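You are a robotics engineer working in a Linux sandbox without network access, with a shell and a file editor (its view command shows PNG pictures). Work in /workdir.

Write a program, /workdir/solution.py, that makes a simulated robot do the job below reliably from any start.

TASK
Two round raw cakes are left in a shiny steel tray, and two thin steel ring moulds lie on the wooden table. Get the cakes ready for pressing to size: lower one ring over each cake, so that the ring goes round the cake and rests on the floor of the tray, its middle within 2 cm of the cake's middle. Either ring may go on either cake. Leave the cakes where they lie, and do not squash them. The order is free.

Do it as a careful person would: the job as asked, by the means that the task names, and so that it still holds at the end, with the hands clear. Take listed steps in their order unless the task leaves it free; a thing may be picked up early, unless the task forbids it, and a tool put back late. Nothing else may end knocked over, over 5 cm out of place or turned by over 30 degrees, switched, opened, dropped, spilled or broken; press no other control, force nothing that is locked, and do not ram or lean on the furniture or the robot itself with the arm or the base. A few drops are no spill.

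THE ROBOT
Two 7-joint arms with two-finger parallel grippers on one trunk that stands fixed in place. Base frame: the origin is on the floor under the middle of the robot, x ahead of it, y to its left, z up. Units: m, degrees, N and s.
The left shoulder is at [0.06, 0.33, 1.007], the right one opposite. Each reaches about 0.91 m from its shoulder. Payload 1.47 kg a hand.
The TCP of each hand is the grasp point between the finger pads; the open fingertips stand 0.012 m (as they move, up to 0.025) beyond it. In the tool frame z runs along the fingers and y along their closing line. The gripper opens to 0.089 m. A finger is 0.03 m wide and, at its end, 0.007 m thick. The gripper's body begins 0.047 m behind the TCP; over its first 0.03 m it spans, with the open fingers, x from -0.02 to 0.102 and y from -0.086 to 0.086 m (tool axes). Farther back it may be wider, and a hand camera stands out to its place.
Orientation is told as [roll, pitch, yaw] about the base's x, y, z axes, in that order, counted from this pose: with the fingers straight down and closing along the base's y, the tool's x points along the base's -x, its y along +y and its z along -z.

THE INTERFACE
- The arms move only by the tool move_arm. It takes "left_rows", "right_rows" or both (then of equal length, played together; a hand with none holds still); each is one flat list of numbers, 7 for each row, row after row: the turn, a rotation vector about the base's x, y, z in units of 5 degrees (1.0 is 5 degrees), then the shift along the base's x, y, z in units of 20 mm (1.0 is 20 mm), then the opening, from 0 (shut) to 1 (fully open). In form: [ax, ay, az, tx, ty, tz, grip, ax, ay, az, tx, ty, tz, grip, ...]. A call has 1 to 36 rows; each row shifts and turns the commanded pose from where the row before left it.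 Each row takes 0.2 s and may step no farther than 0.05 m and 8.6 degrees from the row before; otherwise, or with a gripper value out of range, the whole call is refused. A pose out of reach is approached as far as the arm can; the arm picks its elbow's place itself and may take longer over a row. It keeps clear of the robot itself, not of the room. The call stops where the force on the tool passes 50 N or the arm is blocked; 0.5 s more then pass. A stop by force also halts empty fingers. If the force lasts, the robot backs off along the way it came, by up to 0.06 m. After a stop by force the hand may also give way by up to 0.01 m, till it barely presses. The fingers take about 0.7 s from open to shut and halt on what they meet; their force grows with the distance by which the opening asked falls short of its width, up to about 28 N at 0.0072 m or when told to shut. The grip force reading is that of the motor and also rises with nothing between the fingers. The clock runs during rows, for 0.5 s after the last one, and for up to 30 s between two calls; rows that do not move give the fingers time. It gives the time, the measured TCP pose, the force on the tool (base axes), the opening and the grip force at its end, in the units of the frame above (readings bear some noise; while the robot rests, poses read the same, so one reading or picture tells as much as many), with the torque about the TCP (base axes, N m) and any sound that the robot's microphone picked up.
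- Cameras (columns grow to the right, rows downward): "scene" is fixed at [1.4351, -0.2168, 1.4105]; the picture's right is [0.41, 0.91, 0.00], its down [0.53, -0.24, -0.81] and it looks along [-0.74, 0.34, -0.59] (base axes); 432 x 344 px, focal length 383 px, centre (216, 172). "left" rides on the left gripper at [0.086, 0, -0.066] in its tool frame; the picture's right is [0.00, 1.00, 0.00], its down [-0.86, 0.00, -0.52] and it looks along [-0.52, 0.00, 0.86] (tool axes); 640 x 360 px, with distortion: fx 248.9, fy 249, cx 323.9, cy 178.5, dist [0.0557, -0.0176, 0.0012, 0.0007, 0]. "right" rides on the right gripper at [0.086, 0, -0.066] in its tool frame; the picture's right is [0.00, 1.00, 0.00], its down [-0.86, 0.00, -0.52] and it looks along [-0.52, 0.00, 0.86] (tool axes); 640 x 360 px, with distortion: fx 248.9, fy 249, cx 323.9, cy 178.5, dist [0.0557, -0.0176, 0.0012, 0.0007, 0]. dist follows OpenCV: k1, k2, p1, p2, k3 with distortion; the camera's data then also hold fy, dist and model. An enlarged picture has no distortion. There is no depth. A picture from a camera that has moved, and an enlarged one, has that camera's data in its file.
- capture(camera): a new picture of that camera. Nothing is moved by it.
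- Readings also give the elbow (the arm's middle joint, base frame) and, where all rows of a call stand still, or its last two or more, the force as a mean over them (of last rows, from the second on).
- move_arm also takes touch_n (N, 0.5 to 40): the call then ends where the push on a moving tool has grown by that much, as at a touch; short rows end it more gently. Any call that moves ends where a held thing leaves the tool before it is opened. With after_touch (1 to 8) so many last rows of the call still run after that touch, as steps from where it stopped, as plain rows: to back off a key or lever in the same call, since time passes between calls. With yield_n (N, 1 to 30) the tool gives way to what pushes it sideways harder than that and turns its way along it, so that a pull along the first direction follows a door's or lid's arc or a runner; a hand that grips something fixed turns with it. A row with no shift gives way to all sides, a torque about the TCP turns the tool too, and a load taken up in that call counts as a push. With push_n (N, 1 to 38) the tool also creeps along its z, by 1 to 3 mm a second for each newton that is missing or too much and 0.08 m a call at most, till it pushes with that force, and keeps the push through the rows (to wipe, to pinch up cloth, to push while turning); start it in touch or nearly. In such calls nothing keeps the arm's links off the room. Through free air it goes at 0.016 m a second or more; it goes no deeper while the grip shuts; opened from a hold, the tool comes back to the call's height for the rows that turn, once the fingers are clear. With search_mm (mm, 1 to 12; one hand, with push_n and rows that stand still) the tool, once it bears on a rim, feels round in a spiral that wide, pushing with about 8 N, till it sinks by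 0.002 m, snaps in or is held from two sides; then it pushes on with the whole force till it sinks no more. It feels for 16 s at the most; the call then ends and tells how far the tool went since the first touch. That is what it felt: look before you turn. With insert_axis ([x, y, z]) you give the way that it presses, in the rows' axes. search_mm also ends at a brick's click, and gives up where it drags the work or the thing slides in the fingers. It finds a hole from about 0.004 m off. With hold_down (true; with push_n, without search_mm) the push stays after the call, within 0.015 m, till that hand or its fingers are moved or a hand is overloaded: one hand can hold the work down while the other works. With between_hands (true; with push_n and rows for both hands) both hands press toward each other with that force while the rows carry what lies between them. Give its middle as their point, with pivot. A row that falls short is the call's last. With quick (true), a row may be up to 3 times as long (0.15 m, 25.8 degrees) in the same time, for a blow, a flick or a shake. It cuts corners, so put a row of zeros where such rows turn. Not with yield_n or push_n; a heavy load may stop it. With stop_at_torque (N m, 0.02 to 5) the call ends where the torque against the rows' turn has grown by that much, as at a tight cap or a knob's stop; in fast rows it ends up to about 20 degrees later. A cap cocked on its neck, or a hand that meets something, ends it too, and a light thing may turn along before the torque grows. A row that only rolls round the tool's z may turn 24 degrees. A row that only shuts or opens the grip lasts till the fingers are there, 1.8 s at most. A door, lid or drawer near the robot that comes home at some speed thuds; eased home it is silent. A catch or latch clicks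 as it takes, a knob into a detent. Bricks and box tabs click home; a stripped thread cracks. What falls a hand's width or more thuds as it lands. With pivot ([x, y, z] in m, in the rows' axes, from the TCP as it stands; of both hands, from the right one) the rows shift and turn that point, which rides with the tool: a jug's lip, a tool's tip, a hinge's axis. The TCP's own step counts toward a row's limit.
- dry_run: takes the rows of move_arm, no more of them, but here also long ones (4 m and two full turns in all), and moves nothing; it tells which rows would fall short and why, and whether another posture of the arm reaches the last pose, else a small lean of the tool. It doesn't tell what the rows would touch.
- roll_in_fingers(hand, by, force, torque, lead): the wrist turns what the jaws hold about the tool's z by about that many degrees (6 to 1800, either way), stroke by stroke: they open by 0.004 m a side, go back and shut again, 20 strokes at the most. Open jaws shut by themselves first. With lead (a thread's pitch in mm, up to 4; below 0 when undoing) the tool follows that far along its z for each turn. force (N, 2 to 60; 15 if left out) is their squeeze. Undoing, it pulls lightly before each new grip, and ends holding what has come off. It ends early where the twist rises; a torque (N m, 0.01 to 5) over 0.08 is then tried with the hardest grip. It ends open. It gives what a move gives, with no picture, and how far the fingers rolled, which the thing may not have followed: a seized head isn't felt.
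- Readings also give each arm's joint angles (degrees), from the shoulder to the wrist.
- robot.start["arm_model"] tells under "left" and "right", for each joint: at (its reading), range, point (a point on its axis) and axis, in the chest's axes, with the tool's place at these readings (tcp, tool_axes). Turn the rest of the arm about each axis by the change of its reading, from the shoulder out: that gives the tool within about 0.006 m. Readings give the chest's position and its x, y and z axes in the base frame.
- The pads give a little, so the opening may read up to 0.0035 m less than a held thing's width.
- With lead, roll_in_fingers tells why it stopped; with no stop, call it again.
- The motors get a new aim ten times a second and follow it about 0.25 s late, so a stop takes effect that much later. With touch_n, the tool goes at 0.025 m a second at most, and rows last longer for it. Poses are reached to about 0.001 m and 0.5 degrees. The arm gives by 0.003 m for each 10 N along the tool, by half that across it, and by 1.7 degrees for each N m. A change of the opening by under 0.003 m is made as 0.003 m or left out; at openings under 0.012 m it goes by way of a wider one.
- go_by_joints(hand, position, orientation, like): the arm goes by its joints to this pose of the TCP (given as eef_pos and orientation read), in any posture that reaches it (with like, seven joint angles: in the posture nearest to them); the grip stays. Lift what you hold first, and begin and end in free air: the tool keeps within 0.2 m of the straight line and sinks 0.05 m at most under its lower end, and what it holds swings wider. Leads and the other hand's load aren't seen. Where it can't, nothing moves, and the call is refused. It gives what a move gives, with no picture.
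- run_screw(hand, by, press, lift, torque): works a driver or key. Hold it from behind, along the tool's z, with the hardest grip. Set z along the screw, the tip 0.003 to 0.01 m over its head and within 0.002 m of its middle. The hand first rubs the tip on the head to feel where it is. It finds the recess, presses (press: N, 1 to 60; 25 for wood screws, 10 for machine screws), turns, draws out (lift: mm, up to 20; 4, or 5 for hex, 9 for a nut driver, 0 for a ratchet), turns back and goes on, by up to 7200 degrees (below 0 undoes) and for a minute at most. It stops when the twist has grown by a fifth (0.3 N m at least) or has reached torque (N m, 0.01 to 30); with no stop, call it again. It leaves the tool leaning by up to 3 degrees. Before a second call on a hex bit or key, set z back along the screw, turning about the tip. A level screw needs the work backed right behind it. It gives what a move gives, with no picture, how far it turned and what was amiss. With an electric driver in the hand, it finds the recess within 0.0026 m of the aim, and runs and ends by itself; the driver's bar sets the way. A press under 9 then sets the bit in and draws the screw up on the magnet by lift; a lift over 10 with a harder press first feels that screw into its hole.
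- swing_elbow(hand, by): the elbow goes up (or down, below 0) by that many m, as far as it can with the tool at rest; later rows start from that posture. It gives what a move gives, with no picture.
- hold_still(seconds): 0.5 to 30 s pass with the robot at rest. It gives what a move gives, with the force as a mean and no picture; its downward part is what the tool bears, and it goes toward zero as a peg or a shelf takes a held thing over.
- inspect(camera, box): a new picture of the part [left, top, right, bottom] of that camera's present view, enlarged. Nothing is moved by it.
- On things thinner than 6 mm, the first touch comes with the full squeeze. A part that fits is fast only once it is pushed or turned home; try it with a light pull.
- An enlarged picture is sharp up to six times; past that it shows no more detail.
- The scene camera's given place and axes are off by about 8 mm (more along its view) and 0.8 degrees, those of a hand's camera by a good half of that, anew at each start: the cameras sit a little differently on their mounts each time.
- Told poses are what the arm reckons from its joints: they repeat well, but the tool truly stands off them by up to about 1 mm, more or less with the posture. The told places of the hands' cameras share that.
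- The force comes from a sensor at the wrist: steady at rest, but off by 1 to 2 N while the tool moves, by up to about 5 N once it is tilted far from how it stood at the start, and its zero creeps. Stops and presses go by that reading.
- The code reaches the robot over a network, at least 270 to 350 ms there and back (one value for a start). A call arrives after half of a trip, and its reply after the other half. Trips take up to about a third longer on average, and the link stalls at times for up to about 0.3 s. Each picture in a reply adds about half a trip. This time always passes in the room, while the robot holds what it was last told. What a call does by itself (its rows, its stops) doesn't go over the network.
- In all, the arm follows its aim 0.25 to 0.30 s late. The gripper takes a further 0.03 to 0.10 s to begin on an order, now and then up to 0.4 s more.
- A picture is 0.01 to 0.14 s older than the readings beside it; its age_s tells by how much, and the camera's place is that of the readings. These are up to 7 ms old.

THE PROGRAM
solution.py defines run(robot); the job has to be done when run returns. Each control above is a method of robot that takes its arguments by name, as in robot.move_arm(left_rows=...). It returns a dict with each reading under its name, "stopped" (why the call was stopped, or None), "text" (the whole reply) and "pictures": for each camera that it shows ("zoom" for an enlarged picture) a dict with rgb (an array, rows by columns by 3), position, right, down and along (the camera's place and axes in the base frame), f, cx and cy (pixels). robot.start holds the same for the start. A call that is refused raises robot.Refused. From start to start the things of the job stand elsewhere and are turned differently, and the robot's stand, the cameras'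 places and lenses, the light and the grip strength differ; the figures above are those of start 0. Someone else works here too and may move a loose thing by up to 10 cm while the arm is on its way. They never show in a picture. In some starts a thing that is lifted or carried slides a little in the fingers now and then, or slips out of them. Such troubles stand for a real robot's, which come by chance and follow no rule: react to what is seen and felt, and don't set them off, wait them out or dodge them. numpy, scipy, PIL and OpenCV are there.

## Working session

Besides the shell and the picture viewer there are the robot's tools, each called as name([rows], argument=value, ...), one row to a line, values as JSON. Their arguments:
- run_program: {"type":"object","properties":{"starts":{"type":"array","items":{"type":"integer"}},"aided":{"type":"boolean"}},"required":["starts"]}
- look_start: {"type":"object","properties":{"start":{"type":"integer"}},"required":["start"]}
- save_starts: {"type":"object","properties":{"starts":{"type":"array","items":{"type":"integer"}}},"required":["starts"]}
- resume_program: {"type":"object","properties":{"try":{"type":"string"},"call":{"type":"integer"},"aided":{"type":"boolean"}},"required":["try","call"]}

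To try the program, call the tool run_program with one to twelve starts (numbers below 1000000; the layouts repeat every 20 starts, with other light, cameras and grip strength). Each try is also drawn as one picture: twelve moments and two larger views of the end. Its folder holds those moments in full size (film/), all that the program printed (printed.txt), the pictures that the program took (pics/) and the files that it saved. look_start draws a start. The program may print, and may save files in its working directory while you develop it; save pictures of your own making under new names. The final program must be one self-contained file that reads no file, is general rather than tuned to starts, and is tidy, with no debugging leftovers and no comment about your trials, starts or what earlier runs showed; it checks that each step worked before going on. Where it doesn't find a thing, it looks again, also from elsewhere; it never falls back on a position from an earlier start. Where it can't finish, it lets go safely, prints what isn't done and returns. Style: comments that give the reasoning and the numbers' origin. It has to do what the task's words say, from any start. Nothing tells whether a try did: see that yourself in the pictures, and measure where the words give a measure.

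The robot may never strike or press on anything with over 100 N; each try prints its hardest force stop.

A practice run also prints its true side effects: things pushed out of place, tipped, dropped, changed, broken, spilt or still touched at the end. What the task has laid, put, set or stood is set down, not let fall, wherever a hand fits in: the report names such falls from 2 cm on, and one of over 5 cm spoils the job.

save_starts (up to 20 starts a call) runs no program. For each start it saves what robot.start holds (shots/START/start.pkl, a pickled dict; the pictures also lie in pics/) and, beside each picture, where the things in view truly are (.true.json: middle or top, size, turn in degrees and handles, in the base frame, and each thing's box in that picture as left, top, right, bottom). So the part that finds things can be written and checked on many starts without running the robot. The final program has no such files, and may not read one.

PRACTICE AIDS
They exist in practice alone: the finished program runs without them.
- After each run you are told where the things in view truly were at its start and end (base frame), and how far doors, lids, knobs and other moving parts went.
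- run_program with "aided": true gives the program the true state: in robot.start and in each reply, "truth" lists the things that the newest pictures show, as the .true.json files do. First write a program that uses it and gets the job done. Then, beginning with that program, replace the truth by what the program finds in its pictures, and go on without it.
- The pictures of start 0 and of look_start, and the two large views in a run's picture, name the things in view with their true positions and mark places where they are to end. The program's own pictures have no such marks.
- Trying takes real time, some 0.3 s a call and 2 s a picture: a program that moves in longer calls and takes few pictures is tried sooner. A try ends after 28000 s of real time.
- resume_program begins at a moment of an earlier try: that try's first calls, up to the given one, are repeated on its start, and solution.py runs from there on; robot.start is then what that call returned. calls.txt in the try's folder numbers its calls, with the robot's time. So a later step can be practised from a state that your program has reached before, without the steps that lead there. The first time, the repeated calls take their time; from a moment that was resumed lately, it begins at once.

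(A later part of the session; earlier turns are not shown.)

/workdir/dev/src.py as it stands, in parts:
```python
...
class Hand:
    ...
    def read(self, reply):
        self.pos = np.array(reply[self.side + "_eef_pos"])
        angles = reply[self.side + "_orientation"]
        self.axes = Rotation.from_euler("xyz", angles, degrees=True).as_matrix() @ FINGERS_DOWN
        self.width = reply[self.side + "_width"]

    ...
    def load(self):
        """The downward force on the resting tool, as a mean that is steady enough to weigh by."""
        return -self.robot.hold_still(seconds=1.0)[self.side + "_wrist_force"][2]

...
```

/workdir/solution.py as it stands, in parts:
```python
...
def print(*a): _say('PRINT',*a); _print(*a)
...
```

```bash
cd /workdir && cp dev/src.py solution.py; cut -c1-190 runs/047_start22/log.txt | grep -v "unfold\|measure_cast\|0.38[0-9]*, 0.4\|0.39[0-9]*, 0.4" | sed -n 8,75p; python - <<'E'
import pickle
L=pickle.load(open('runs/047_start22/log.pkl','rb'))
for i,e in enumerate(L): print(i,e['t'],[(t['centre'],t['tilt']) for t in e['truth'] if t['name']=='ring mould' and t['centre'][1]<0.05])
E
```

```text
t 190.7 send<go [0.7354, -0.0245, 0.8787] [0.2, 30.9, -155.5] F [-1.7, 0.5, -0.9] w 0.0889 q [-14  57  57  82 -68  41  36] 
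  pic 4 look<look_from_over
    survey (0.7595, [], [[0.67, 0.088, 0.776], [0.77, -0.009, 0.776]])
t 193.7 send<go [0.5849, -0.1692, 0.8788] [0.1, 31.3, -162.9] F [-1.6, 0.6, -0.8] w 0.0889 q [-53  26  67 130 -70  19  52] 
  pic 5 look<look_from_over
t 195.9 send<go [0.5269, -0.1857, 0.8786] [0.1, 31.3, -162.9] F [-1.4, 0.5, -0.9] w 0.0889 q [-75  17  85 142 -67  12  52] 
  pic 6 look<look_from_over
    upright (array([ 0.6163, -0.1326,  0.793 ]), -50) [([0.668, 0.09, 0.77], 0), ([0.618, -0.135, 0.793], 90)]
t 201.6 send<go [0.6183, -0.1347, 0.8592] [-0.1, 14.9, 130.2] F [-0.4, 0.7, 0.1] w 0.0889 q [-17  38  51  98 -51  62 103] 
t 208.0 send<feel_toward [0.6184, -0.1345, 0.8097] [-0.3, 15.0, 130.4] F [-1.1, -0.5, 1.3] w 0.0889 q [-15  42  47 100 -55  58 107] stopped in row 28 (right hand): the force on the tool chan
PRINT Setback: something is in the fingers' way.
t 209.6 send<rise_to [0.6189, -0.1351, 0.8602] [-0.2, 15.0, 130.3] F [-0.8, 0.1, 0.1] w 0.0889 q [-16  37  50  98 -49  62 103] 
t 213.9 send<rise_to [0.6182, -0.1352, 1.0986] [-0.2, 14.9, 130.4] F [-0.1, 0.1, -0.3] w 0.0889 q [-12  29  55  70 -38  92  88] 
t 219.4 send<go [0.6008, -0.1717, 0.8783] [0.1, 31.0, -163.8] F [-1.7, 0.7, -1.3] w 0.0889 q [-57  39  75 125 -80  31  55] 
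  pic 8 look<look_from_over
t 221.6 send<go [0.6448, -0.2095, 0.879] [0.0, 30.9, -168.3] F [-1.5, 0.7, -0.9] w 0.0889 q [-54  42  71 118 -78  33  52] 
  pic 9 look<look_from_over
    upright (array([ 0.6148, -0.1344,  0.793 ]), -49) [([0.668, 0.09, 0.77], 0), ([0.618, -0.135, 0.793], 90)]
t 227.1 send<go [0.6169, -0.137, 0.8602] [0.2, 15.1, 131.3] F [-0.3, 0.3, 0.3] w 0.0889 q [-23  43  60  98 -58  67 106] 
t 233.4 send<feel_toward [0.6172, -0.1362, 0.8101] [0.1, 15.1, 131.5] F [-0.7, 0.3, 0.3] w 0.0889 q [-21  48  57  99 -62  63 109] stopped in row 27 (right hand): the force on the tool change
PRINT Setback: something is in the fingers' way.
t 234.9 send<rise_to [0.6171, -0.137, 0.8594] [0.2, 15.1, 131.5] F [-0.5, -0.1, 0.0] w 0.0889 q [-23  43  60  98 -57  67 105] 
t 239.3 send<rise_to [0.617, -0.1367, 1.0993] [0.2, 15.0, 131.5] F [-0.1, 0.2, -0.4] w 0.0889 q [-17  33  66  69 -45  95  90] 
t 244.5 send<go [0.5972, -0.156, 0.8773] [0.1, 30.6, -162.2] F [-1.5, 0.6, -0.5] w 0.0889 q [-54  39  74 125 -79  31  55] 
  pic 11 look<look_from_over
t 246.6 send<go [0.6117, -0.1013, 0.8782] [0.1, 30.6, -157.7] F [-1.4, 0.6, -1.0] w 0.0889 q [-43  43  71 118 -78  34  52] 
  pic 12 look<look_from_over
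    upright (array([ 0.6152, -0.1346,  0.793 ]), -51) [([0.668, 0.09, 0.77], 0), ([0.618, -0.135, 0.793], 90)]
t 252.4 send<go [0.6171, -0.1367, 0.8587] [0.1, 15.2, 129.0] F [-0.5, 0.1, -0.3] w 0.0889 q [-22  43  59  98 -57  67 108] 
t 258.9 send<feel_toward [0.6169, -0.1367, 0.8031] [0.1, 15.2, 129.1] F [-1.0, -0.2, -0.4] w 0.0889 q [-20  48  55  99 -62  63 111] 
t 260.7 load<lay_flat [0.617, -0.1368, 0.8035] [0.1, 15.2, 129.1] F [-1.5, -0.3, -0.2] w 0.0886 q [-20  48  55  99 -62  63 111] 
t 262.8 send<set_opening [0.617, -0.1366, 0.8038] [0.1, 15.2, 129.1] F [-0.7, 0.1, -0.1] w 0.067 q [-20  48  55  99 -62  63 111] 
t 264.3 send<rise_to [0.6169, -0.137, 0.8588] [0.1, 15.2, 129.1] F [-0.7, 0.2, -0.5] w 0.067 q [-22  42  58  98 -56  67 107] 
t 267.6 send<go [0.6333, -0.1535, 0.8599] [-0.1, 41.2, -138.7] F [-1.8, 1.1, -1.6] w 0.067 q [-54  53  67 120 -83  15  25] 
t 272.7 send<feel_toward [0.6339, -0.1533, 0.8032] [-0.2, 41.2, -138.9] F [-1.7, 1.5, -0.8] w 0.067 q [-48  58  59 116 -97  12  35] stopped in row 21 (right hand): the force on the tool chan
t 274.0 send<set_opening [0.633, -0.1542, 0.803] [-0.2, 41.2, -138.9] F [-2.1, 1.5, -1.5] w 0.0889 q [-49  58  59 116 -97  12  35] 
t 275.7 send<rise_to [0.6327, -0.1528, 0.8594] [-0.2, 41.1, -138.9] F [-1.9, 1.4, -1.5] w 0.0889 q [-54  52  66 120 -82  14  25] 
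t 278.2 send<go [0.5942, -0.1657, 0.8785] [0.3, 30.7, -162.7] F [-1.7, 0.8, -0.9] w 0.0889 q [-55  34  72 127 -76  26  53] 
  pic 13 look<look_from_over
t 280.7 send<go [0.54, -0.1902, 0.9589] [-0.2, 30.6, -163.5] F [-1.6, 0.9, -1.1] w 0.0889 q [-88  34 106 137 -62  35  43] 
  pic 14 look<look_from_over
t 284.1 send<go [0.6151, -0.1676, 0.8596] [0.0, 30.7, -159.8] F [-1.4, 1.1, -1.0] w 0.0889 q [-49  38  65 122 -76  24  49] 
  pic 15 look<measure_ring
    measure_ring (array([ 0.6159, -0.1677,  0.7746]), None)
t 288.4 send<feel_toward [0.6149, -0.1693, 0.8073] [0.0, 30.7, -159.8] F [-1.7, 0.7, -1.1] w 0.0889 q [-43  42  56 120 -89  22  58] 
  pic 16 look<measure_ring
    measure_ring (array([ 0.6156, -0.1678,  0.7739]), None)
t 293.3 send<feel_toward [0.6152, -0.1685, 0.7776] [0.0, 30.7, -159.8] F [-1.4, 0.8, -0.7] w 0.0889 q [-39  46  52 119 -96  22  64] stopped in row 17 (right hand): the force on the tool chan
  pic 17 look<measure_ring
    measure_ring (array([ 0.6152, -0.1676,  0.7738]), None)
t 295.1 send<go [0.6143, -0.168, 0.7849] [-0.3, 31.1, -159.5] F [-1.3, 0.7, -1.4] w 0.0889 q [-40  45  53 119 -95  21  63] 
t 297.3 send<set_opening [0.6142, -0.168, 0.7848] [0.2, 31.4, -159.2] F [-1.5, 0.8, -1.4] w 0.0673 q [-40  45  53 119 -96  21  64] 
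    grip_ring (array([ 0.5,  3.5, -7.6]), np.float64(0.7596))
t 298.9 send<go [0.6152, -0.1675, 0.8045] [0.2, 31.4, -159.2] F [-1.5, 0.7, -1.2] w 0.0673 q [-42  42  55 120 -91  21  60] 
t 300.4 send<rise_to [0.6144, -0.1679, 0.8425] [0.2, 31.4, -159.2] F [-1.6, 1.2, -1.0] w 0.0673 q [-46  38  60 122 -81  21  52] 
  pic 18 look<lift_ring
    measure_held (array([  1.7,   0.4, -11.3]), 0.0, (array([-0.9, -0.5, -0.8]), 180))
t 305.2 send<go [0.7067, -0.0429, 0.8428] [0.0, 30.8, -151.7] F [-1.9, 0.8, -1.1] w 0.0673 q [-21  57  57  92 -73  35  37] 
  pic 19 look<set_ring
    track_cake (array([ 0.7702, -0.009 ,  0.7756]), (array([-0.8,  2. ,  0.6]), None))
    measure_held (array([  1.5,   0.2, -10.9]), -0.8, (array([-0.8,  0.3, -0.1]), 180))
t 308.6 send<go [0.7696, -0.0095, 0.8217] [0.0, 30.8, -151.7] F [-1.5, 1.0, -1.4] w 0.0673 q [ -8  70  56  68 -71  40  28] 
  pic 20 look<set_ring
    track_cake (array([ 0.7705, -0.0101,  0.7756]), (array([-0.5,  0.9,  0.6]), None))
    measure_held (array([  0.8,   0.4, -11.6]), -0.8, (array([-1.6, -0.1, -0.9]), 180))
t 317.0 send<feel_toward [0.7685, -0.0093, 0.7879] [0.1, 30.9, -151.6] F [-1.4, 1.1, -0.6] w 0.0673 q [ -7  72  53  68 -72  37  29] stopped in row 31 (right hand): the force on the tool chan
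  pic 21 look<set_ring
    measure_held (array([  1.1,   0.3, -10.9]), 0.0, (array([-1.4, -0. , -1. ]), 180))
0 179.3 [([0.618, -0.135, 0.793], 90)]
1 180.9 [([0.618, -0.135, 0.793], 90)]
2 183.6 [([0.618, -0.135, 0.793], 90)]
3 188.0 [([0.618, -0.135, 0.793], 90)]
4 190.7 [([0.618, -0.135, 0.793], 90)]
5 193.7 [([0.618, -0.135, 0.793], 90)]
6 195.9 [([0.618, -0.135, 0.793], 90)]
7 216.5 [([0.618, -0.135, 0.793], 90)]
8 219.4 [([0.618, -0.135, 0.793], 90)]
9 221.6 [([0.618, -0.135, 0.793], 90)]
10 241.7 [([0.618, -0.135, 0.793], 90)]
11 244.5 [([0.618, -0.135, 0.793], 90)]
12 246.6 [([0.618, -0.135, 0.793], 90)]
13 278.2 []
14 280.7 []
15 284.1 []
16 288.4 []
17 293.3 []
18 300.4 [([0.617, -0.167, 0.825], 180)]
19 305.2 [([0.709, -0.043, 0.825], 180)]
20 308.6 [([0.772, -0.009, 0.804], 180)]
21 317.0 [([0.771, -0.009, 0.771], 180)]
22 323.6 [([0.771, -0.009, 0.77], 180)]
23 326.5 [([0.771, -0.009, 0.77], 180)]
```

View /workdir/runs/047_start22/film.png

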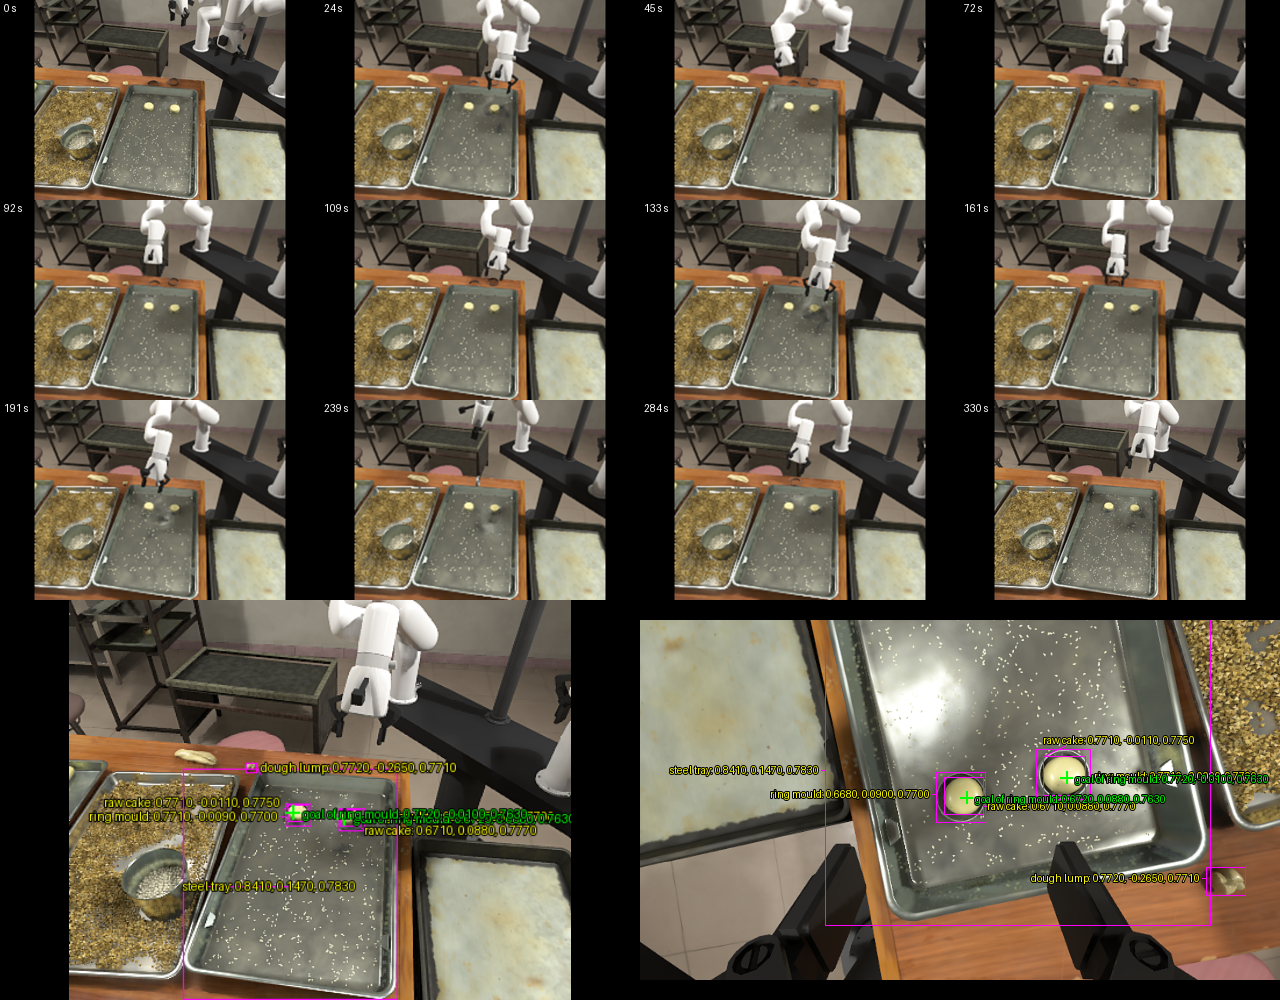

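```bash
cd /workdir && cp dev/src.py solution.py && cp dev/src.py dev/src_v7.py && diff dev/src_v5.py solution.py | grep -c '^[<>]'; awk 'length>120' solution.py; python -m pyflakes solution.py 2>&1 | head; grep -n "truth\|open(\|pickle\|TEST\|import" solution.py; md5sum solution.py
```

```text
118
python3.13: No module named pyflakes
15:import itertools
17:import cv2
18:import numpy as np
19:from scipy.ndimage import maximum_filter
20:from scipy.spatial import ConvexHull
21:from scipy.spatial.transform import Rotation
ae6907520e25d5f7b5ed77ae17414316  solution.py
```

run_program(starts=[31400,48221,7062,650183,91104,274465,13586,802947,5548,366709,42830,119951])

```text
start 31400: the program ran to its end; ended at 239 s after 120 calls; force stops 0; side effects: none; picture: runs/048_start31400/film.png
truly, at the start (base frame, m): ring mould middle [0.501, -0.021, 0.767], turned 77.0 degrees; tray bottom top [0.841, 0.217, 0.763], turned -44.0 degrees; ring mould middle [0.594, -0.123, 0.767], turned -51.0 degrees; raw cake middle [0.671, 0.159, 0.777]; raw cake middle [0.771, 0.059, 0.775]; steel tray middle [0.841, 0.217, 0.783], turned -44.0 degrees
truly, at the end (base frame, m): ring mould middle [0.67, 0.159, 0.77], turned 72.0 degrees; tray bottom top [0.841, 0.217, 0.763], turned -44.0 degrees; ring mould middle [0.772, 0.061, 0.77], turned -54.0 degrees; raw cake middle [0.671, 0.159, 0.777]; raw cake middle [0.771, 0.059, 0.775]; steel tray middle [0.841, 0.217, 0.783], turned -44.0 degrees; dough lump middle [0.772, -0.195, 0.771]
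Setback: the ring slipped out of the fingers.
Both rings lie round their cakes, 0 and 1 mm off the middle.

start 48221: the program ran to its end; ended at 178 s after 94 calls; force stops 0; side effects: none; picture: runs/048_start48221/film.png
truly, at the start (base frame, m): ring mould middle [0.466, -0.033, 0.767], turned 107.0 degrees; tray bottom top [0.876, 0.111, 0.763], turned -44.0 degrees; ring mould middle [0.597, -0.179, 0.767], turned -98.0 degrees; raw cake middle [0.707, 0.053, 0.777]; raw cake middle [0.806, -0.047, 0.775]; steel tray middle [0.876, 0.111, 0.783], turned -44.0 degrees; baking pan middle [0.647, 0.53, 0.711], turned -43.0 degrees; dough lump middle [0.808, -0.301, 0.771]; baking pan middle [0.646, 0.529, 0.682], turned -43.0 degrees
truly, at the end (base frame, m): ring mould middle [0.707, 0.055, 0.77], turned 100.0 degrees; tray bottom top [0.876, 0.111, 0.763], turned -44.0 degrees; ring mould middle [0.807, -0.044, 0.77], turned -102.0 degrees; raw cake middle [0.707, 0.053, 0.777]; raw cake middle [0.806, -0.047, 0.775]; steel tray middle [0.876, 0.111, 0.783], turned -44.0 degrees; dough lump middle [0.808, -0.301, 0.771]
Setback: the ring is no longer where it lay.
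Both rings lie round their cakes, 1 and 2 mm off the middle.

start 7062: the program ran to its end; ended at 194 s after 105 calls; force stops 0; side effects: none; picture: runs/048_start7062/film.png
truly, at the start (base frame, m): ring mould middle [0.525, -0.102, 0.767], turned 162.0 degrees; tray bottom top [0.841, 0.147, 0.763], turned -44.0 degrees; ring mould middle [0.64, -0.157, 0.767], turned -60.0 degrees; raw cake middle [0.671, 0.088, 0.777]; raw cake middle [0.771, -0.011, 0.775]; dough lump middle [0.772, -0.265, 0.771]
truly, at the end (base frame, m): ring mould middle [0.671, 0.089, 0.77], turned 169.0 degrees; tray bottom top [0.841, 0.147, 0.763], turned -44.0 degrees; ring mould middle [0.77, -0.011, 0.77], turned -69.0 degrees; raw cake middle [0.671, 0.088, 0.777]; raw cake middle [0.771, -0.011, 0.775]; steel tray middle [0.841, 0.147, 0.783], turned -44.0 degrees; dough lump middle [0.772, -0.265, 0.771]
Setback: the ring slipped out of the fingers.
Both rings lie round their cakes, 2 and 1 mm off the middle.

start 650183: the program ran to its end; ended at 185 s after 93 calls; force stops 0; side effects: none; picture: runs/048_start650183/film.png
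truly, at the start (base frame, m): ring mould middle [0.401, -0.012, 0.767], turned -145.0 degrees; tray bottom top [0.805, 0.111, 0.763], turned -44.0 degrees; ring mould middle [0.473, -0.116, 0.767], turned -156.0 degrees; raw cake middle [0.636, 0.053, 0.777]; raw cake middle [0.736, -0.047, 0.775]; dough lump middle [0.737, -0.301, 0.771]
truly, at the end (base frame, m): ring mould middle [0.633, 0.05, 0.77], turned -154.0 degrees; tray bottom top [0.805, 0.111, 0.763], turned -44.0 degrees; ring mould middle [0.737, -0.046, 0.77], turned -179.0 degrees; raw cake middle [0.636, 0.053, 0.777]; raw cake middle [0.736, -0.047, 0.775]; steel tray middle [0.805, 0.111, 0.783], turned -44.0 degrees; dough lump middle [0.737, -0.301, 0.771]
Setback: the ring is no longer where it lay.
Both rings lie round their cakes, 1 and 5 mm off the middle.

start 91104: the program ran to its end; ended at 174 s after 85 calls; force stops 0; side effects: none; picture: runs/048_start91104/film.png
truly, at the start (base frame, m): ring mould middle [0.491, -0.087, 0.767], turned -110.0 degrees; tray bottom top [0.841, 0.147, 0.763], turned -44.0 degrees; ring mould middle [0.607, -0.199, 0.767], turned 44.0 degrees; raw cake middle [0.671, 0.088, 0.777]; raw cake middle [0.771, -0.011, 0.775]; dough lump middle [0.772, -0.265, 0.771]
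truly, at the end (base frame, m): ring mould middle [0.671, 0.089, 0.77], turned -109.0 degrees; tray bottom top [0.841, 0.147, 0.763], turned -44.0 degrees; ring mould middle [0.772, -0.01, 0.77], turned 59.0 degrees; raw cake middle [0.671, 0.088, 0.777]; raw cake middle [0.771, -0.011, 0.775]; steel tray middle [0.841, 0.147, 0.783], turned -44.0 degrees; dough lump middle [0.772, -0.265, 0.771]
Both rings lie round their cakes, 1 and 0 mm off the middle.

start 274465: the program ran to its end; ended at 175 s after 85 calls; force stops 0; side effects: none; picture: runs/048_start274465/film.png
truly, at the start (base frame, m): ring mould middle [0.417, -0.084, 0.767], turned 27.0 degrees; tray bottom top [0.841, 0.076, 0.763], turned -44.0 degrees; ring mould middle [0.564, -0.195, 0.767], turned 26.0 degrees; raw cake middle [0.671, 0.018, 0.777]; raw cake middle [0.771, -0.082, 0.775]
truly, at the end (base frame, m): ring mould middle [0.671, 0.017, 0.77], turned 22.0 degrees; tray bottom top [0.841, 0.076, 0.763], turned -44.0 degrees; ring mould middle [0.771, -0.081, 0.77], turned 38.0 degrees; raw cake middle [0.671, 0.018, 0.777]; raw cake middle [0.771, -0.082, 0.775]; steel tray middle [0.841, 0.076, 0.783], turned -44.0 degrees; dough lump middle [0.772, -0.336, 0.771]
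Both rings lie round their cakes, 1 and 0 mm off the middle.

start 13586: the program ran to its end; ended at 167 s after 85 calls; force stops 0; side effects: none; picture: runs/048_start13586/film.png
truly, at the start (base frame, m): ring mould middle [0.479, -0.01, 0.767], turned 25.0 degrees; tray bottom top [0.841, 0.147, 0.763], turned -44.0 degrees; ring mould middle [0.608, -0.144, 0.767], turned -47.0 degrees; raw cake middle [0.671, 0.088, 0.777]; raw cake middle [0.771, -0.011, 0.775]; dough lump middle [0.772, -0.265, 0.771]
truly, at the end (base frame, m): ring mould middle [0.67, 0.089, 0.77], turned 18.0 degrees; tray bottom top [0.841, 0.147, 0.763], turned -44.0 degrees; ring mould middle [0.773, -0.01, 0.77], turned -55.0 degrees; raw cake middle [0.671, 0.088, 0.777]; raw cake middle [0.771, -0.011, 0.775]; steel tray middle [0.841, 0.147, 0.783], turned -44.0 degrees; dough lump middle [0.772, -0.265, 0.771]
Both rings lie round their cakes, 2 and 2 mm off the middle.

start 802947: the program ran to its end; ended at 166 s after 85 calls; force stops 0; side effects: none; picture: runs/048_start802947/film.png
truly, at the start (base frame, m): ring mould middle [0.348, 0.016, 0.767], turned 109.0 degrees; tray bottom top [0.77, 0.146, 0.763], turned -44.0 degrees; ring mould middle [0.52, -0.116, 0.767], turned 60.0 degrees; raw cake middle [0.601, 0.088, 0.777]; raw cake middle [0.7, -0.012, 0.775]; steel tray middle [0.77, 0.146, 0.783], turned -44.0 degrees
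truly, at the end (base frame, m): ring mould middle [0.601, 0.088, 0.77], turned 96.0 degrees; tray bottom top [0.77, 0.146, 0.763], turned -44.0 degrees; ring mould middle [0.701, -0.009, 0.77], turned 46.0 degrees; raw cake middle [0.601, 0.088, 0.777]; raw cake middle [0.7, -0.012, 0.775]; steel tray middle [0.77, 0.146, 0.783], turned -44.0 degrees; dough lump middle [0.702, -0.266, 0.771]
Both rings lie round their cakes, 1 and 1 mm off the middle.

start 5548: the program ran to its end; ended at 285 s after 150 calls; force stops 0; side effects: none; picture: runs/048_start5548/film.png
truly, at the start (base frame, m): ring mould middle [0.535, -0.035, 0.767], turned 134.0 degrees; tray bottom top [0.841, 0.217, 0.763], turned -44.0 degrees; ring mould middle [0.638, -0.128, 0.767], turned -18.0 degrees; raw cake middle [0.671, 0.159, 0.777]; raw cake middle [0.771, 0.059, 0.775]; dough lump middle [0.772, -0.195, 0.771]
truly, at the end (base frame, m): ring mould middle [0.67, 0.159, 0.77], turned 144.0 degrees; tray bottom top [0.841, 0.217, 0.763], turned -44.0 degrees; ring mould middle [0.771, 0.061, 0.77], turned -9.0 degrees; raw cake middle [0.671, 0.159, 0.777]; raw cake middle [0.771, 0.059, 0.775]; steel tray middle [0.841, 0.217, 0.783], turned -44.0 degrees; dough lump middle [0.772, -0.195, 0.771]
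Setback: the ring is no longer where it lay.
Setback: the ring has been moved.
Setback: the ring slipped out of the fingers.
Setback: the ring is not to be seen in the fingers.
Both rings lie round their cakes, 2 and 1 mm off the middle.

start 366709: the program ran to its end; ended at 164 s after 83 calls; force stops 0; side effects: none; picture: runs/048_start366709/film.png
truly, at the start (base frame, m): ring mould middle [0.489, -0.053, 0.767], turned 134.0 degrees; tray bottom top [0.841, 0.147, 0.763], turned -44.0 degrees; ring mould middle [0.605, -0.125, 0.767], turned 40.0 degrees; raw cake middle [0.671, 0.088, 0.777]; raw cake middle [0.771, -0.011, 0.775]; dough lump middle [0.772, -0.265, 0.771]
truly, at the end (base frame, m): ring mould middle [0.672, 0.088, 0.77], turned 136.0 degrees; tray bottom top [0.841, 0.147, 0.763], turned -44.0 degrees; ring mould middle [0.771, -0.01, 0.77], turned 20.0 degrees; raw cake middle [0.671, 0.088, 0.777]; raw cake middle [0.771, -0.011, 0.775]; steel tray middle [0.841, 0.147, 0.783], turned -44.0 degrees; dough lump middle [0.772, -0.265, 0.771]
Both rings lie round their cakes, 0 and 1 mm off the middle.

start 42830: the program ran to its end; ended at 164 s after 85 calls; force stops 0; side effects: none; picture: runs/048_start42830/film.png
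truly, at the start (base frame, m): ring mould middle [0.467, -0.03, 0.767], turned 130.0 degrees; tray bottom top [0.841, 0.147, 0.763], turned -44.0 degrees; ring mould middle [0.603, -0.165, 0.767], turned 169.0 degrees; raw cake middle [0.671, 0.088, 0.777]; raw cake middle [0.771, -0.011, 0.775]
truly, at the end (base frame, m): ring mould middle [0.67, 0.089, 0.77], turned 124.0 degrees; tray bottom top [0.841, 0.147, 0.763], turned -44.0 degrees; ring mould middle [0.769, -0.01, 0.77], turned -179.0 degrees; raw cake middle [0.671, 0.088, 0.777]; raw cake middle [0.771, -0.011, 0.775]; steel tray middle [0.841, 0.147, 0.783], turned -44.0 degrees; dough lump middle [0.772, -0.265, 0.771]
Both rings lie round their cakes, 2 and 2 mm off the middle.

start 119951: the program ran to its end; ended at 166 s after 83 calls; force stops 0; side effects: none; picture: runs/048_start119951/film.png
truly, at the start (base frame, m): ring mould middle [0.395, -0.065, 0.767], turned -18.0 degrees; tray bottom top [0.805, 0.111, 0.763], turned -44.0 degrees; ring mould middle [0.546, -0.161, 0.767], turned 170.0 degrees; raw cake middle [0.636, 0.053, 0.777]; raw cake middle [0.736, -0.047, 0.775]; dough lump middle [0.737, -0.301, 0.771]; dough strip middle [0.848, -0.451, 0.769]; steel tray middle [0.805, 0.111, 0.783], turned -44.0 degrees
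truly, at the end (base frame, m): ring mould middle [0.637, 0.053, 0.77], turned -23.0 degrees; tray bottom top [0.805, 0.111, 0.763], turned -44.0 degrees; ring mould middle [0.737, -0.046, 0.77], turned 165.0 degrees; raw cake middle [0.636, 0.053, 0.777]; raw cake middle [0.736, -0.047, 0.775]; steel tray middle [0.805, 0.111, 0.783], turned -44.0 degrees; dough lump middle [0.737, -0.301, 0.771]
Both rings lie round their cakes, 1 and 1 mm off the middle.
```

run_program(starts=[68312,740233,9174,523855,36096,181717,907438,25579,444020,87362,615807,3913])

```text
start 68312: the program ran to its end; ended at 191 s after 96 calls; force stops 0; side effects: none; picture: runs/049_start68312/film.png
truly, at the start (base frame, m): ring mould middle [0.471, -0.032, 0.767], turned -27.0 degrees; tray bottom top [0.841, 0.147, 0.763], turned -44.0 degrees; ring mould middle [0.572, -0.163, 0.767], turned -145.0 degrees; raw cake middle [0.671, 0.088, 0.777]; raw cake middle [0.771, -0.011, 0.775]; steel tray middle [0.841, 0.147, 0.783], turned -44.0 degrees; dough lump middle [0.772, -0.265, 0.771]
truly, at the end (base frame, m): ring mould middle [0.671, 0.089, 0.77], turned -20.0 degrees; tray bottom top [0.841, 0.147, 0.763], turned -44.0 degrees; ring mould middle [0.773, -0.009, 0.77], turned -139.0 degrees; raw cake middle [0.671, 0.088, 0.777]; raw cake middle [0.771, -0.011, 0.775]; steel tray middle [0.841, 0.147, 0.783], turned -44.0 degrees; dough lump middle [0.772, -0.265, 0.771]
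Setback: the ring is no longer where it lay.
Both rings lie round their cakes, 1 and 1 mm off the middle.

start 740233: the program ran to its end; ended at 166 s after 85 calls; force stops 0; side effects: none; picture: runs/049_start740233/film.png
truly, at the start (base frame, m): ring mould middle [0.46, -0.06, 0.767], turned -170.0 degrees; tray bottom top [0.841, 0.147, 0.763], turned -44.0 degrees; ring mould middle [0.617, -0.146, 0.767], turned -52.0 degrees; raw cake middle [0.671, 0.088, 0.777]; raw cake middle [0.771, -0.011, 0.775]
truly, at the end (base frame, m): ring mould middle [0.67, 0.089, 0.77], turned -174.0 degrees; tray bottom top [0.841, 0.147, 0.763], turned -44.0 degrees; ring mould middle [0.772, -0.009, 0.77], turned -58.0 degrees; raw cake middle [0.671, 0.088, 0.777]; raw cake middle [0.771, -0.011, 0.775]; steel tray middle [0.841, 0.147, 0.783], turned -44.0 degrees; dough lump middle [0.772, -0.265, 0.771]
Both rings lie round their cakes, 2 and 0 mm off the middle.

start 9174: the program ran to its end; ended at 213 s after 109 calls; force stops 0; side effects: none; picture: runs/049_start9174/film.png
truly, at the start (base frame, m): ring mould middle [0.467, 0.059, 0.767], turned 72.0 degrees; tray bottom top [0.841, 0.217, 0.763], turned -44.0 degrees; ring mould middle [0.571, -0.103, 0.767], turned 153.0 degrees; raw cake middle [0.671, 0.159, 0.777]; raw cake middle [0.771, 0.059, 0.775]; dough lump middle [0.772, -0.195, 0.771]; steel tray middle [0.841, 0.217, 0.783], turned -44.0 degrees
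truly, at the end (base frame, m): ring mould middle [0.67, 0.158, 0.77], turned 48.0 degrees; tray bottom top [0.841, 0.217, 0.763], turned -44.0 degrees; ring mould middle [0.771, 0.061, 0.77], turned 157.0 degrees; raw cake middle [0.671, 0.159, 0.777]; raw cake middle [0.771, 0.059, 0.775]; steel tray middle [0.841, 0.217, 0.783], turned -44.0 degrees; dough lump middle [0.772, -0.195, 0.771]
Setback: the ring slipped out of the fingers.
Both rings lie round their cakes, 1 and 2 mm off the middle.

start 523855: the program ran to its end; ended at 166 s after 83 calls; force stops 0; side effects: none; picture: runs/049_start523855/film.png
truly, at the start (base frame, m): ring mould middle [0.379, 0.023, 0.767], turned -135.0 degrees; tray bottom top [0.805, 0.182, 0.763], turned -44.0 degrees; ring mould middle [0.521, -0.109, 0.767], turned -97.0 degrees; raw cake middle [0.636, 0.124, 0.777]; raw cake middle [0.736, 0.024, 0.775]; dough lump middle [0.737, -0.23, 0.771]; steel tray middle [0.805, 0.182, 0.783], turned -44.0 degrees
truly, at the end (base frame, m): ring mould middle [0.634, 0.124, 0.77], turned -155.0 degrees; tray bottom top [0.805, 0.182, 0.763], turned -44.0 degrees; ring mould middle [0.736, 0.026, 0.77], turned -95.0 degrees; raw cake middle [0.636, 0.124, 0.777]; raw cake middle [0.736, 0.024, 0.775]; steel tray middle [0.805, 0.182, 0.783], turned -44.0 degrees; dough lump middle [0.737, -0.23, 0.771]
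Both rings lie round their cakes, 2 and 0 mm off the middle.

start 36096: the program ran to its end; ended at 170 s after 85 calls; force stops 0; side effects: none; picture: runs/049_start36096/film.png
truly, at the start (base frame, m): ring mould middle [0.457, -0.048, 0.767], turned -65.0 degrees; tray bottom top [0.841, 0.147, 0.763], turned -44.0 degrees; ring mould middle [0.628, -0.178, 0.767], turned -115.0 degrees; raw cake middle [0.671, 0.088, 0.777]; raw cake middle [0.771, -0.011, 0.775]; dough lump middle [0.772, -0.265, 0.771]
truly, at the end (base frame, m): ring mould middle [0.67, 0.089, 0.77], turned -67.0 degrees; tray bottom top [0.841, 0.147, 0.763], turned -44.0 degrees; ring mould middle [0.771, -0.009, 0.77], turned -114.0 degrees; raw cake middle [0.671, 0.088, 0.777]; raw cake middle [0.771, -0.011, 0.775]; steel tray middle [0.841, 0.147, 0.783], turned -44.0 degrees; dough lump middle [0.772, -0.265, 0.771]
Both rings lie round their cakes, 2 and 1 mm off the middle.

start 181717: the program ran to its end; ended at 170 s after 83 calls; force stops 0; side effects: none; picture: runs/049_start181717/film.png
truly, at the start (base frame, m): ring mould middle [0.403, -0.001, 0.767], turned 78.0 degrees; tray bottom top [0.805, 0.111, 0.763], turned -44.0 degrees; ring mould middle [0.502, -0.16, 0.767], turned -113.0 degrees; raw cake middle [0.636, 0.053, 0.777]; raw cake middle [0.736, -0.047, 0.775]; dough lump middle [0.737, -0.301, 0.771]; dough strip middle [0.848, -0.451, 0.769]
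truly, at the end (base frame, m): ring mould middle [0.638, 0.053, 0.77], turned 68.0 degrees; tray bottom top [0.805, 0.111, 0.763], turned -44.0 degrees; ring mould middle [0.738, -0.046, 0.77], turned -103.0 degrees; raw cake middle [0.636, 0.053, 0.777]; raw cake middle [0.736, -0.047, 0.775]; steel tray middle [0.805, 0.111, 0.783], turned -44.0 degrees; dough lump middle [0.737, -0.301, 0.771]
Both rings lie round their cakes, 1 and 2 mm off the middle.

start 907438: the program ran to its end; ended at 207 s after 107 calls; force stops 0; side effects: none; picture: runs/049_start907438/film.png
truly, at the start (base frame, m): ring mould middle [0.503, -0.042, 0.767], turned 88.0 degrees; tray bottom top [0.841, 0.147, 0.763], turned -44.0 degrees; ring mould middle [0.594, -0.127, 0.767], turned 115.0 degrees; raw cake middle [0.671, 0.088, 0.777]; raw cake middle [0.771, -0.011, 0.775]; dough lump middle [0.772, -0.265, 0.771]
truly, at the end (base frame, m): ring mould middle [0.671, 0.089, 0.77], turned 85.0 degrees; tray bottom top [0.841, 0.147, 0.763], turned -44.0 degrees; ring mould middle [0.772, -0.009, 0.77], turned 107.0 degrees; raw cake middle [0.671, 0.088, 0.777]; raw cake middle [0.771, -0.011, 0.775]; steel tray middle [0.841, 0.147, 0.783], turned -44.0 degrees; dough lump middle [0.772, -0.265, 0.771]
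Setback: the ring has shifted in the fingers.
Both rings lie round their cakes, 1 and 1 mm off the middle.

start 25579: the program ran to its end; ended at 195 s after 102 calls; force stops 0; side effects: none; picture: runs/049_start25579/film.png
truly, at the start (base frame, m): ring mould middle [0.42, -0.018, 0.767], turned 59.0 degrees; tray bottom top [0.805, 0.111, 0.763], turned -44.0 degrees; ring mould middle [0.52, -0.124, 0.767], turned 169.0 degrees; raw cake middle [0.636, 0.053, 0.777]; raw cake middle [0.736, -0.047, 0.775]; steel tray middle [0.805, 0.111, 0.783], turned -44.0 degrees; dough lump middle [0.737, -0.301, 0.771]; baking pan middle [0.576, 0.53, 0.711], turned -43.0 degrees; baking pan middle [0.575, 0.529, 0.682], turned -43.0 degrees
truly, at the end (base frame, m): ring mould middle [0.636, 0.052, 0.77], turned 166.0 degrees; tray bottom top [0.805, 0.111, 0.763], turned -44.0 degrees; ring mould middle [0.738, -0.044, 0.77], turned 57.0 degrees; raw cake middle [0.636, 0.053, 0.777]; raw cake middle [0.736, -0.047, 0.775]; steel tray middle [0.805, 0.111, 0.783], turned -44.0 degrees; dough lump middle [0.737, -0.301, 0.771]
Setback: the ring is no longer where it lay.
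Setback: the ring has been moved.
Both rings lie round their cakes, 2 and 1 mm off the middle.

start 444020: the program ran to its end; ended at 185 s after 96 calls; force stops 0; side effects: none; picture: runs/049_start444020/film.png
truly, at the start (base frame, m): ring mould middle [0.501, -0.021, 0.767], turned 77.0 degrees; tray bottom top [0.841, 0.217, 0.763], turned -44.0 degrees; ring mould middle [0.594, -0.123, 0.767], turned -51.0 degrees; raw cake middle [0.671, 0.159, 0.777]; raw cake middle [0.771, 0.059, 0.775]; dough lump middle [0.772, -0.195, 0.771]
truly, at the end (base frame, m): ring mould middle [0.67, 0.159, 0.77], turned 67.0 degrees; tray bottom top [0.841, 0.217, 0.763], turned -44.0 degrees; ring mould middle [0.772, 0.061, 0.77], turned -44.0 degrees; raw cake middle [0.671, 0.159, 0.777]; raw cake middle [0.771, 0.059, 0.775]; steel tray middle [0.841, 0.217, 0.783], turned -44.0 degrees; dough lump middle [0.772, -0.195, 0.771]
Setback: the ring is no longer where it lay.
Both rings lie round their cakes, 2 and 1 mm off the middle.

start 87362: the program ran to its end; ended at 189 s after 96 calls; force stops 0; side effects: none; picture: runs/049_start87362/film.png
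truly, at the start (base frame, m): ring mould middle [0.525, -0.102, 0.767], turned 162.0 degrees; tray bottom top [0.841, 0.147, 0.763], turned -44.0 degrees; ring mould middle [0.64, -0.157, 0.767], turned -60.0 degrees; raw cake middle [0.671, 0.088, 0.777]; raw cake middle [0.771, -0.011, 0.775]; dough lump middle [0.772, -0.265, 0.771]
truly, at the end (base frame, m): ring mould middle [0.672, 0.089, 0.77], turned 113.0 degrees; tray bottom top [0.841, 0.147, 0.763], turned -44.0 degrees; ring mould middle [0.772, -0.008, 0.77], turned -46.0 degrees; raw cake middle [0.671, 0.088, 0.777]; raw cake middle [0.771, -0.011, 0.775]; steel tray middle [0.841, 0.147, 0.783], turned -44.0 degrees; dough lump middle [0.772, -0.265, 0.771]
Setback: the ring is no longer where it lay.
Both rings lie round their cakes, 1 and 1 mm off the middle.

start 615807: the program ran to its end; ended at 160 s after 83 calls; force stops 0; side effects: none; picture: runs/049_start615807/film.png
truly, at the start (base frame, m): ring mould middle [0.348, 0.016, 0.767], turned 109.0 degrees; tray bottom top [0.77, 0.147, 0.763], turned -44.0 degrees; ring mould middle [0.52, -0.116, 0.767], turned 60.0 degrees; raw cake middle [0.601, 0.088, 0.777]; raw cake middle [0.7, -0.011, 0.775]; dough lump middle [0.702, -0.265, 0.771]
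truly, at the end (base frame, m): ring mould middle [0.601, 0.089, 0.77], turned 97.0 degrees; tray bottom top [0.77, 0.147, 0.763], turned -44.0 degrees; ring mould middle [0.702, -0.01, 0.77], turned 46.0 degrees; raw cake middle [0.601, 0.088, 0.777]; raw cake middle [0.7, -0.011, 0.775]; steel tray middle [0.77, 0.147, 0.783], turned -44.0 degrees; dough lump middle [0.702, -0.265, 0.771]
Both rings lie round their cakes, 0 and 1 mm off the middle.

start 3913: the program ran to its end; ended at 184 s after 94 calls; force stops 0; side effects: none; picture: runs/049_start3913/film.png
truly, at the start (base frame, m): ring mould middle [0.46, -0.06, 0.767], turned -170.0 degrees; tray bottom top [0.841, 0.147, 0.763], turned -44.0 degrees; ring mould middle [0.617, -0.146, 0.767], turned -52.0 degrees; raw cake middle [0.671, 0.088, 0.777]; raw cake middle [0.771, -0.011, 0.775]; dough lump middle [0.772, -0.265, 0.771]
truly, at the end (base frame, m): ring mould middle [0.673, 0.089, 0.77], turned -146.0 degrees; tray bottom top [0.841, 0.147, 0.763], turned -44.0 degrees; ring mould middle [0.773, -0.011, 0.77], turned -53.0 degrees; raw cake middle [0.671, 0.088, 0.777]; raw cake middle [0.771, -0.011, 0.775]; steel tray middle [0.841, 0.147, 0.783], turned -44.0 degrees; dough lump middle [0.772, -0.265, 0.771]
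Setback: the ring is no longer where it lay.
Both rings lie round their cakes, 2 and 1 mm off the middle.
```

View /workdir/runs/048_start5548/film.png

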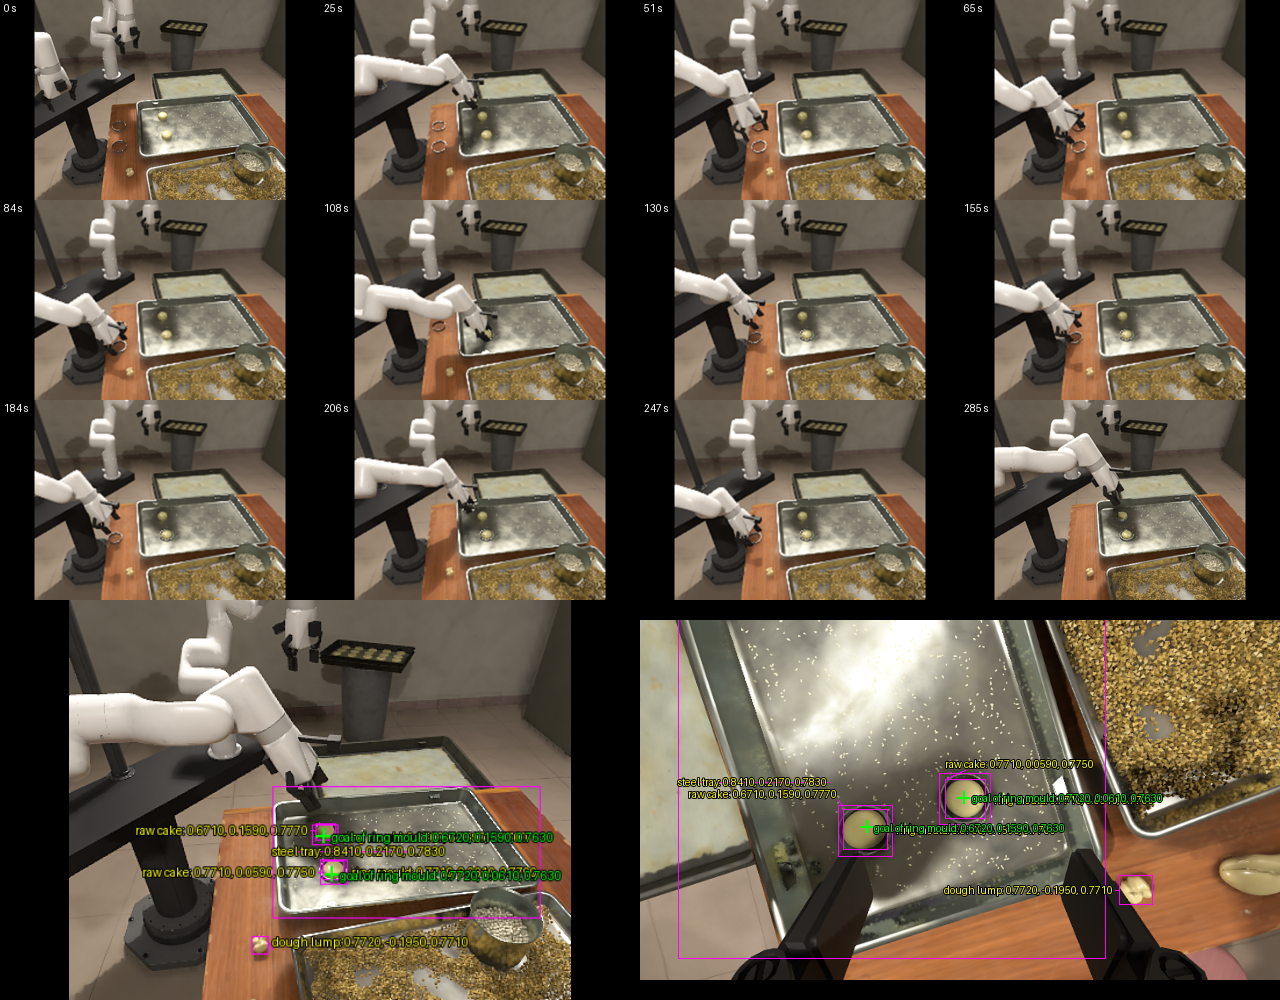

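```bash
cd /workdir && md5sum solution.py dev/src.py runs/048_start5548/solution.py runs/049_start3913/solution.py; python -c "import ast;ast.parse(open('solution.py').read());print('parses')"; grep -n -i -E "truth|open\(|pickle|debug|trial|start [0-9]" solution.py; for k in "slipped out" "shifted in" "not to be seen in" "no longer where" "Both rings" "Not done"; do echo "$k: $(grep -l "$k" runs/04[89]_*/printed.txt | wc -l) tries"; done
```

```text
ae6907520e25d5f7b5ed77ae17414316  solution.py
ae6907520e25d5f7b5ed77ae17414316  dev/src.py
ae6907520e25d5f7b5ed77ae17414316  runs/048_start5548/solution.py
ae6907520e25d5f7b5ed77ae17414316  runs/049_start3913/solution.py
parses
slipped out: 4 tries
shifted in: 1 tries
not to be seen in: 1 tries
no longer where: 8 tries
Both rings: 24 tries
Not done: 0 tries
```

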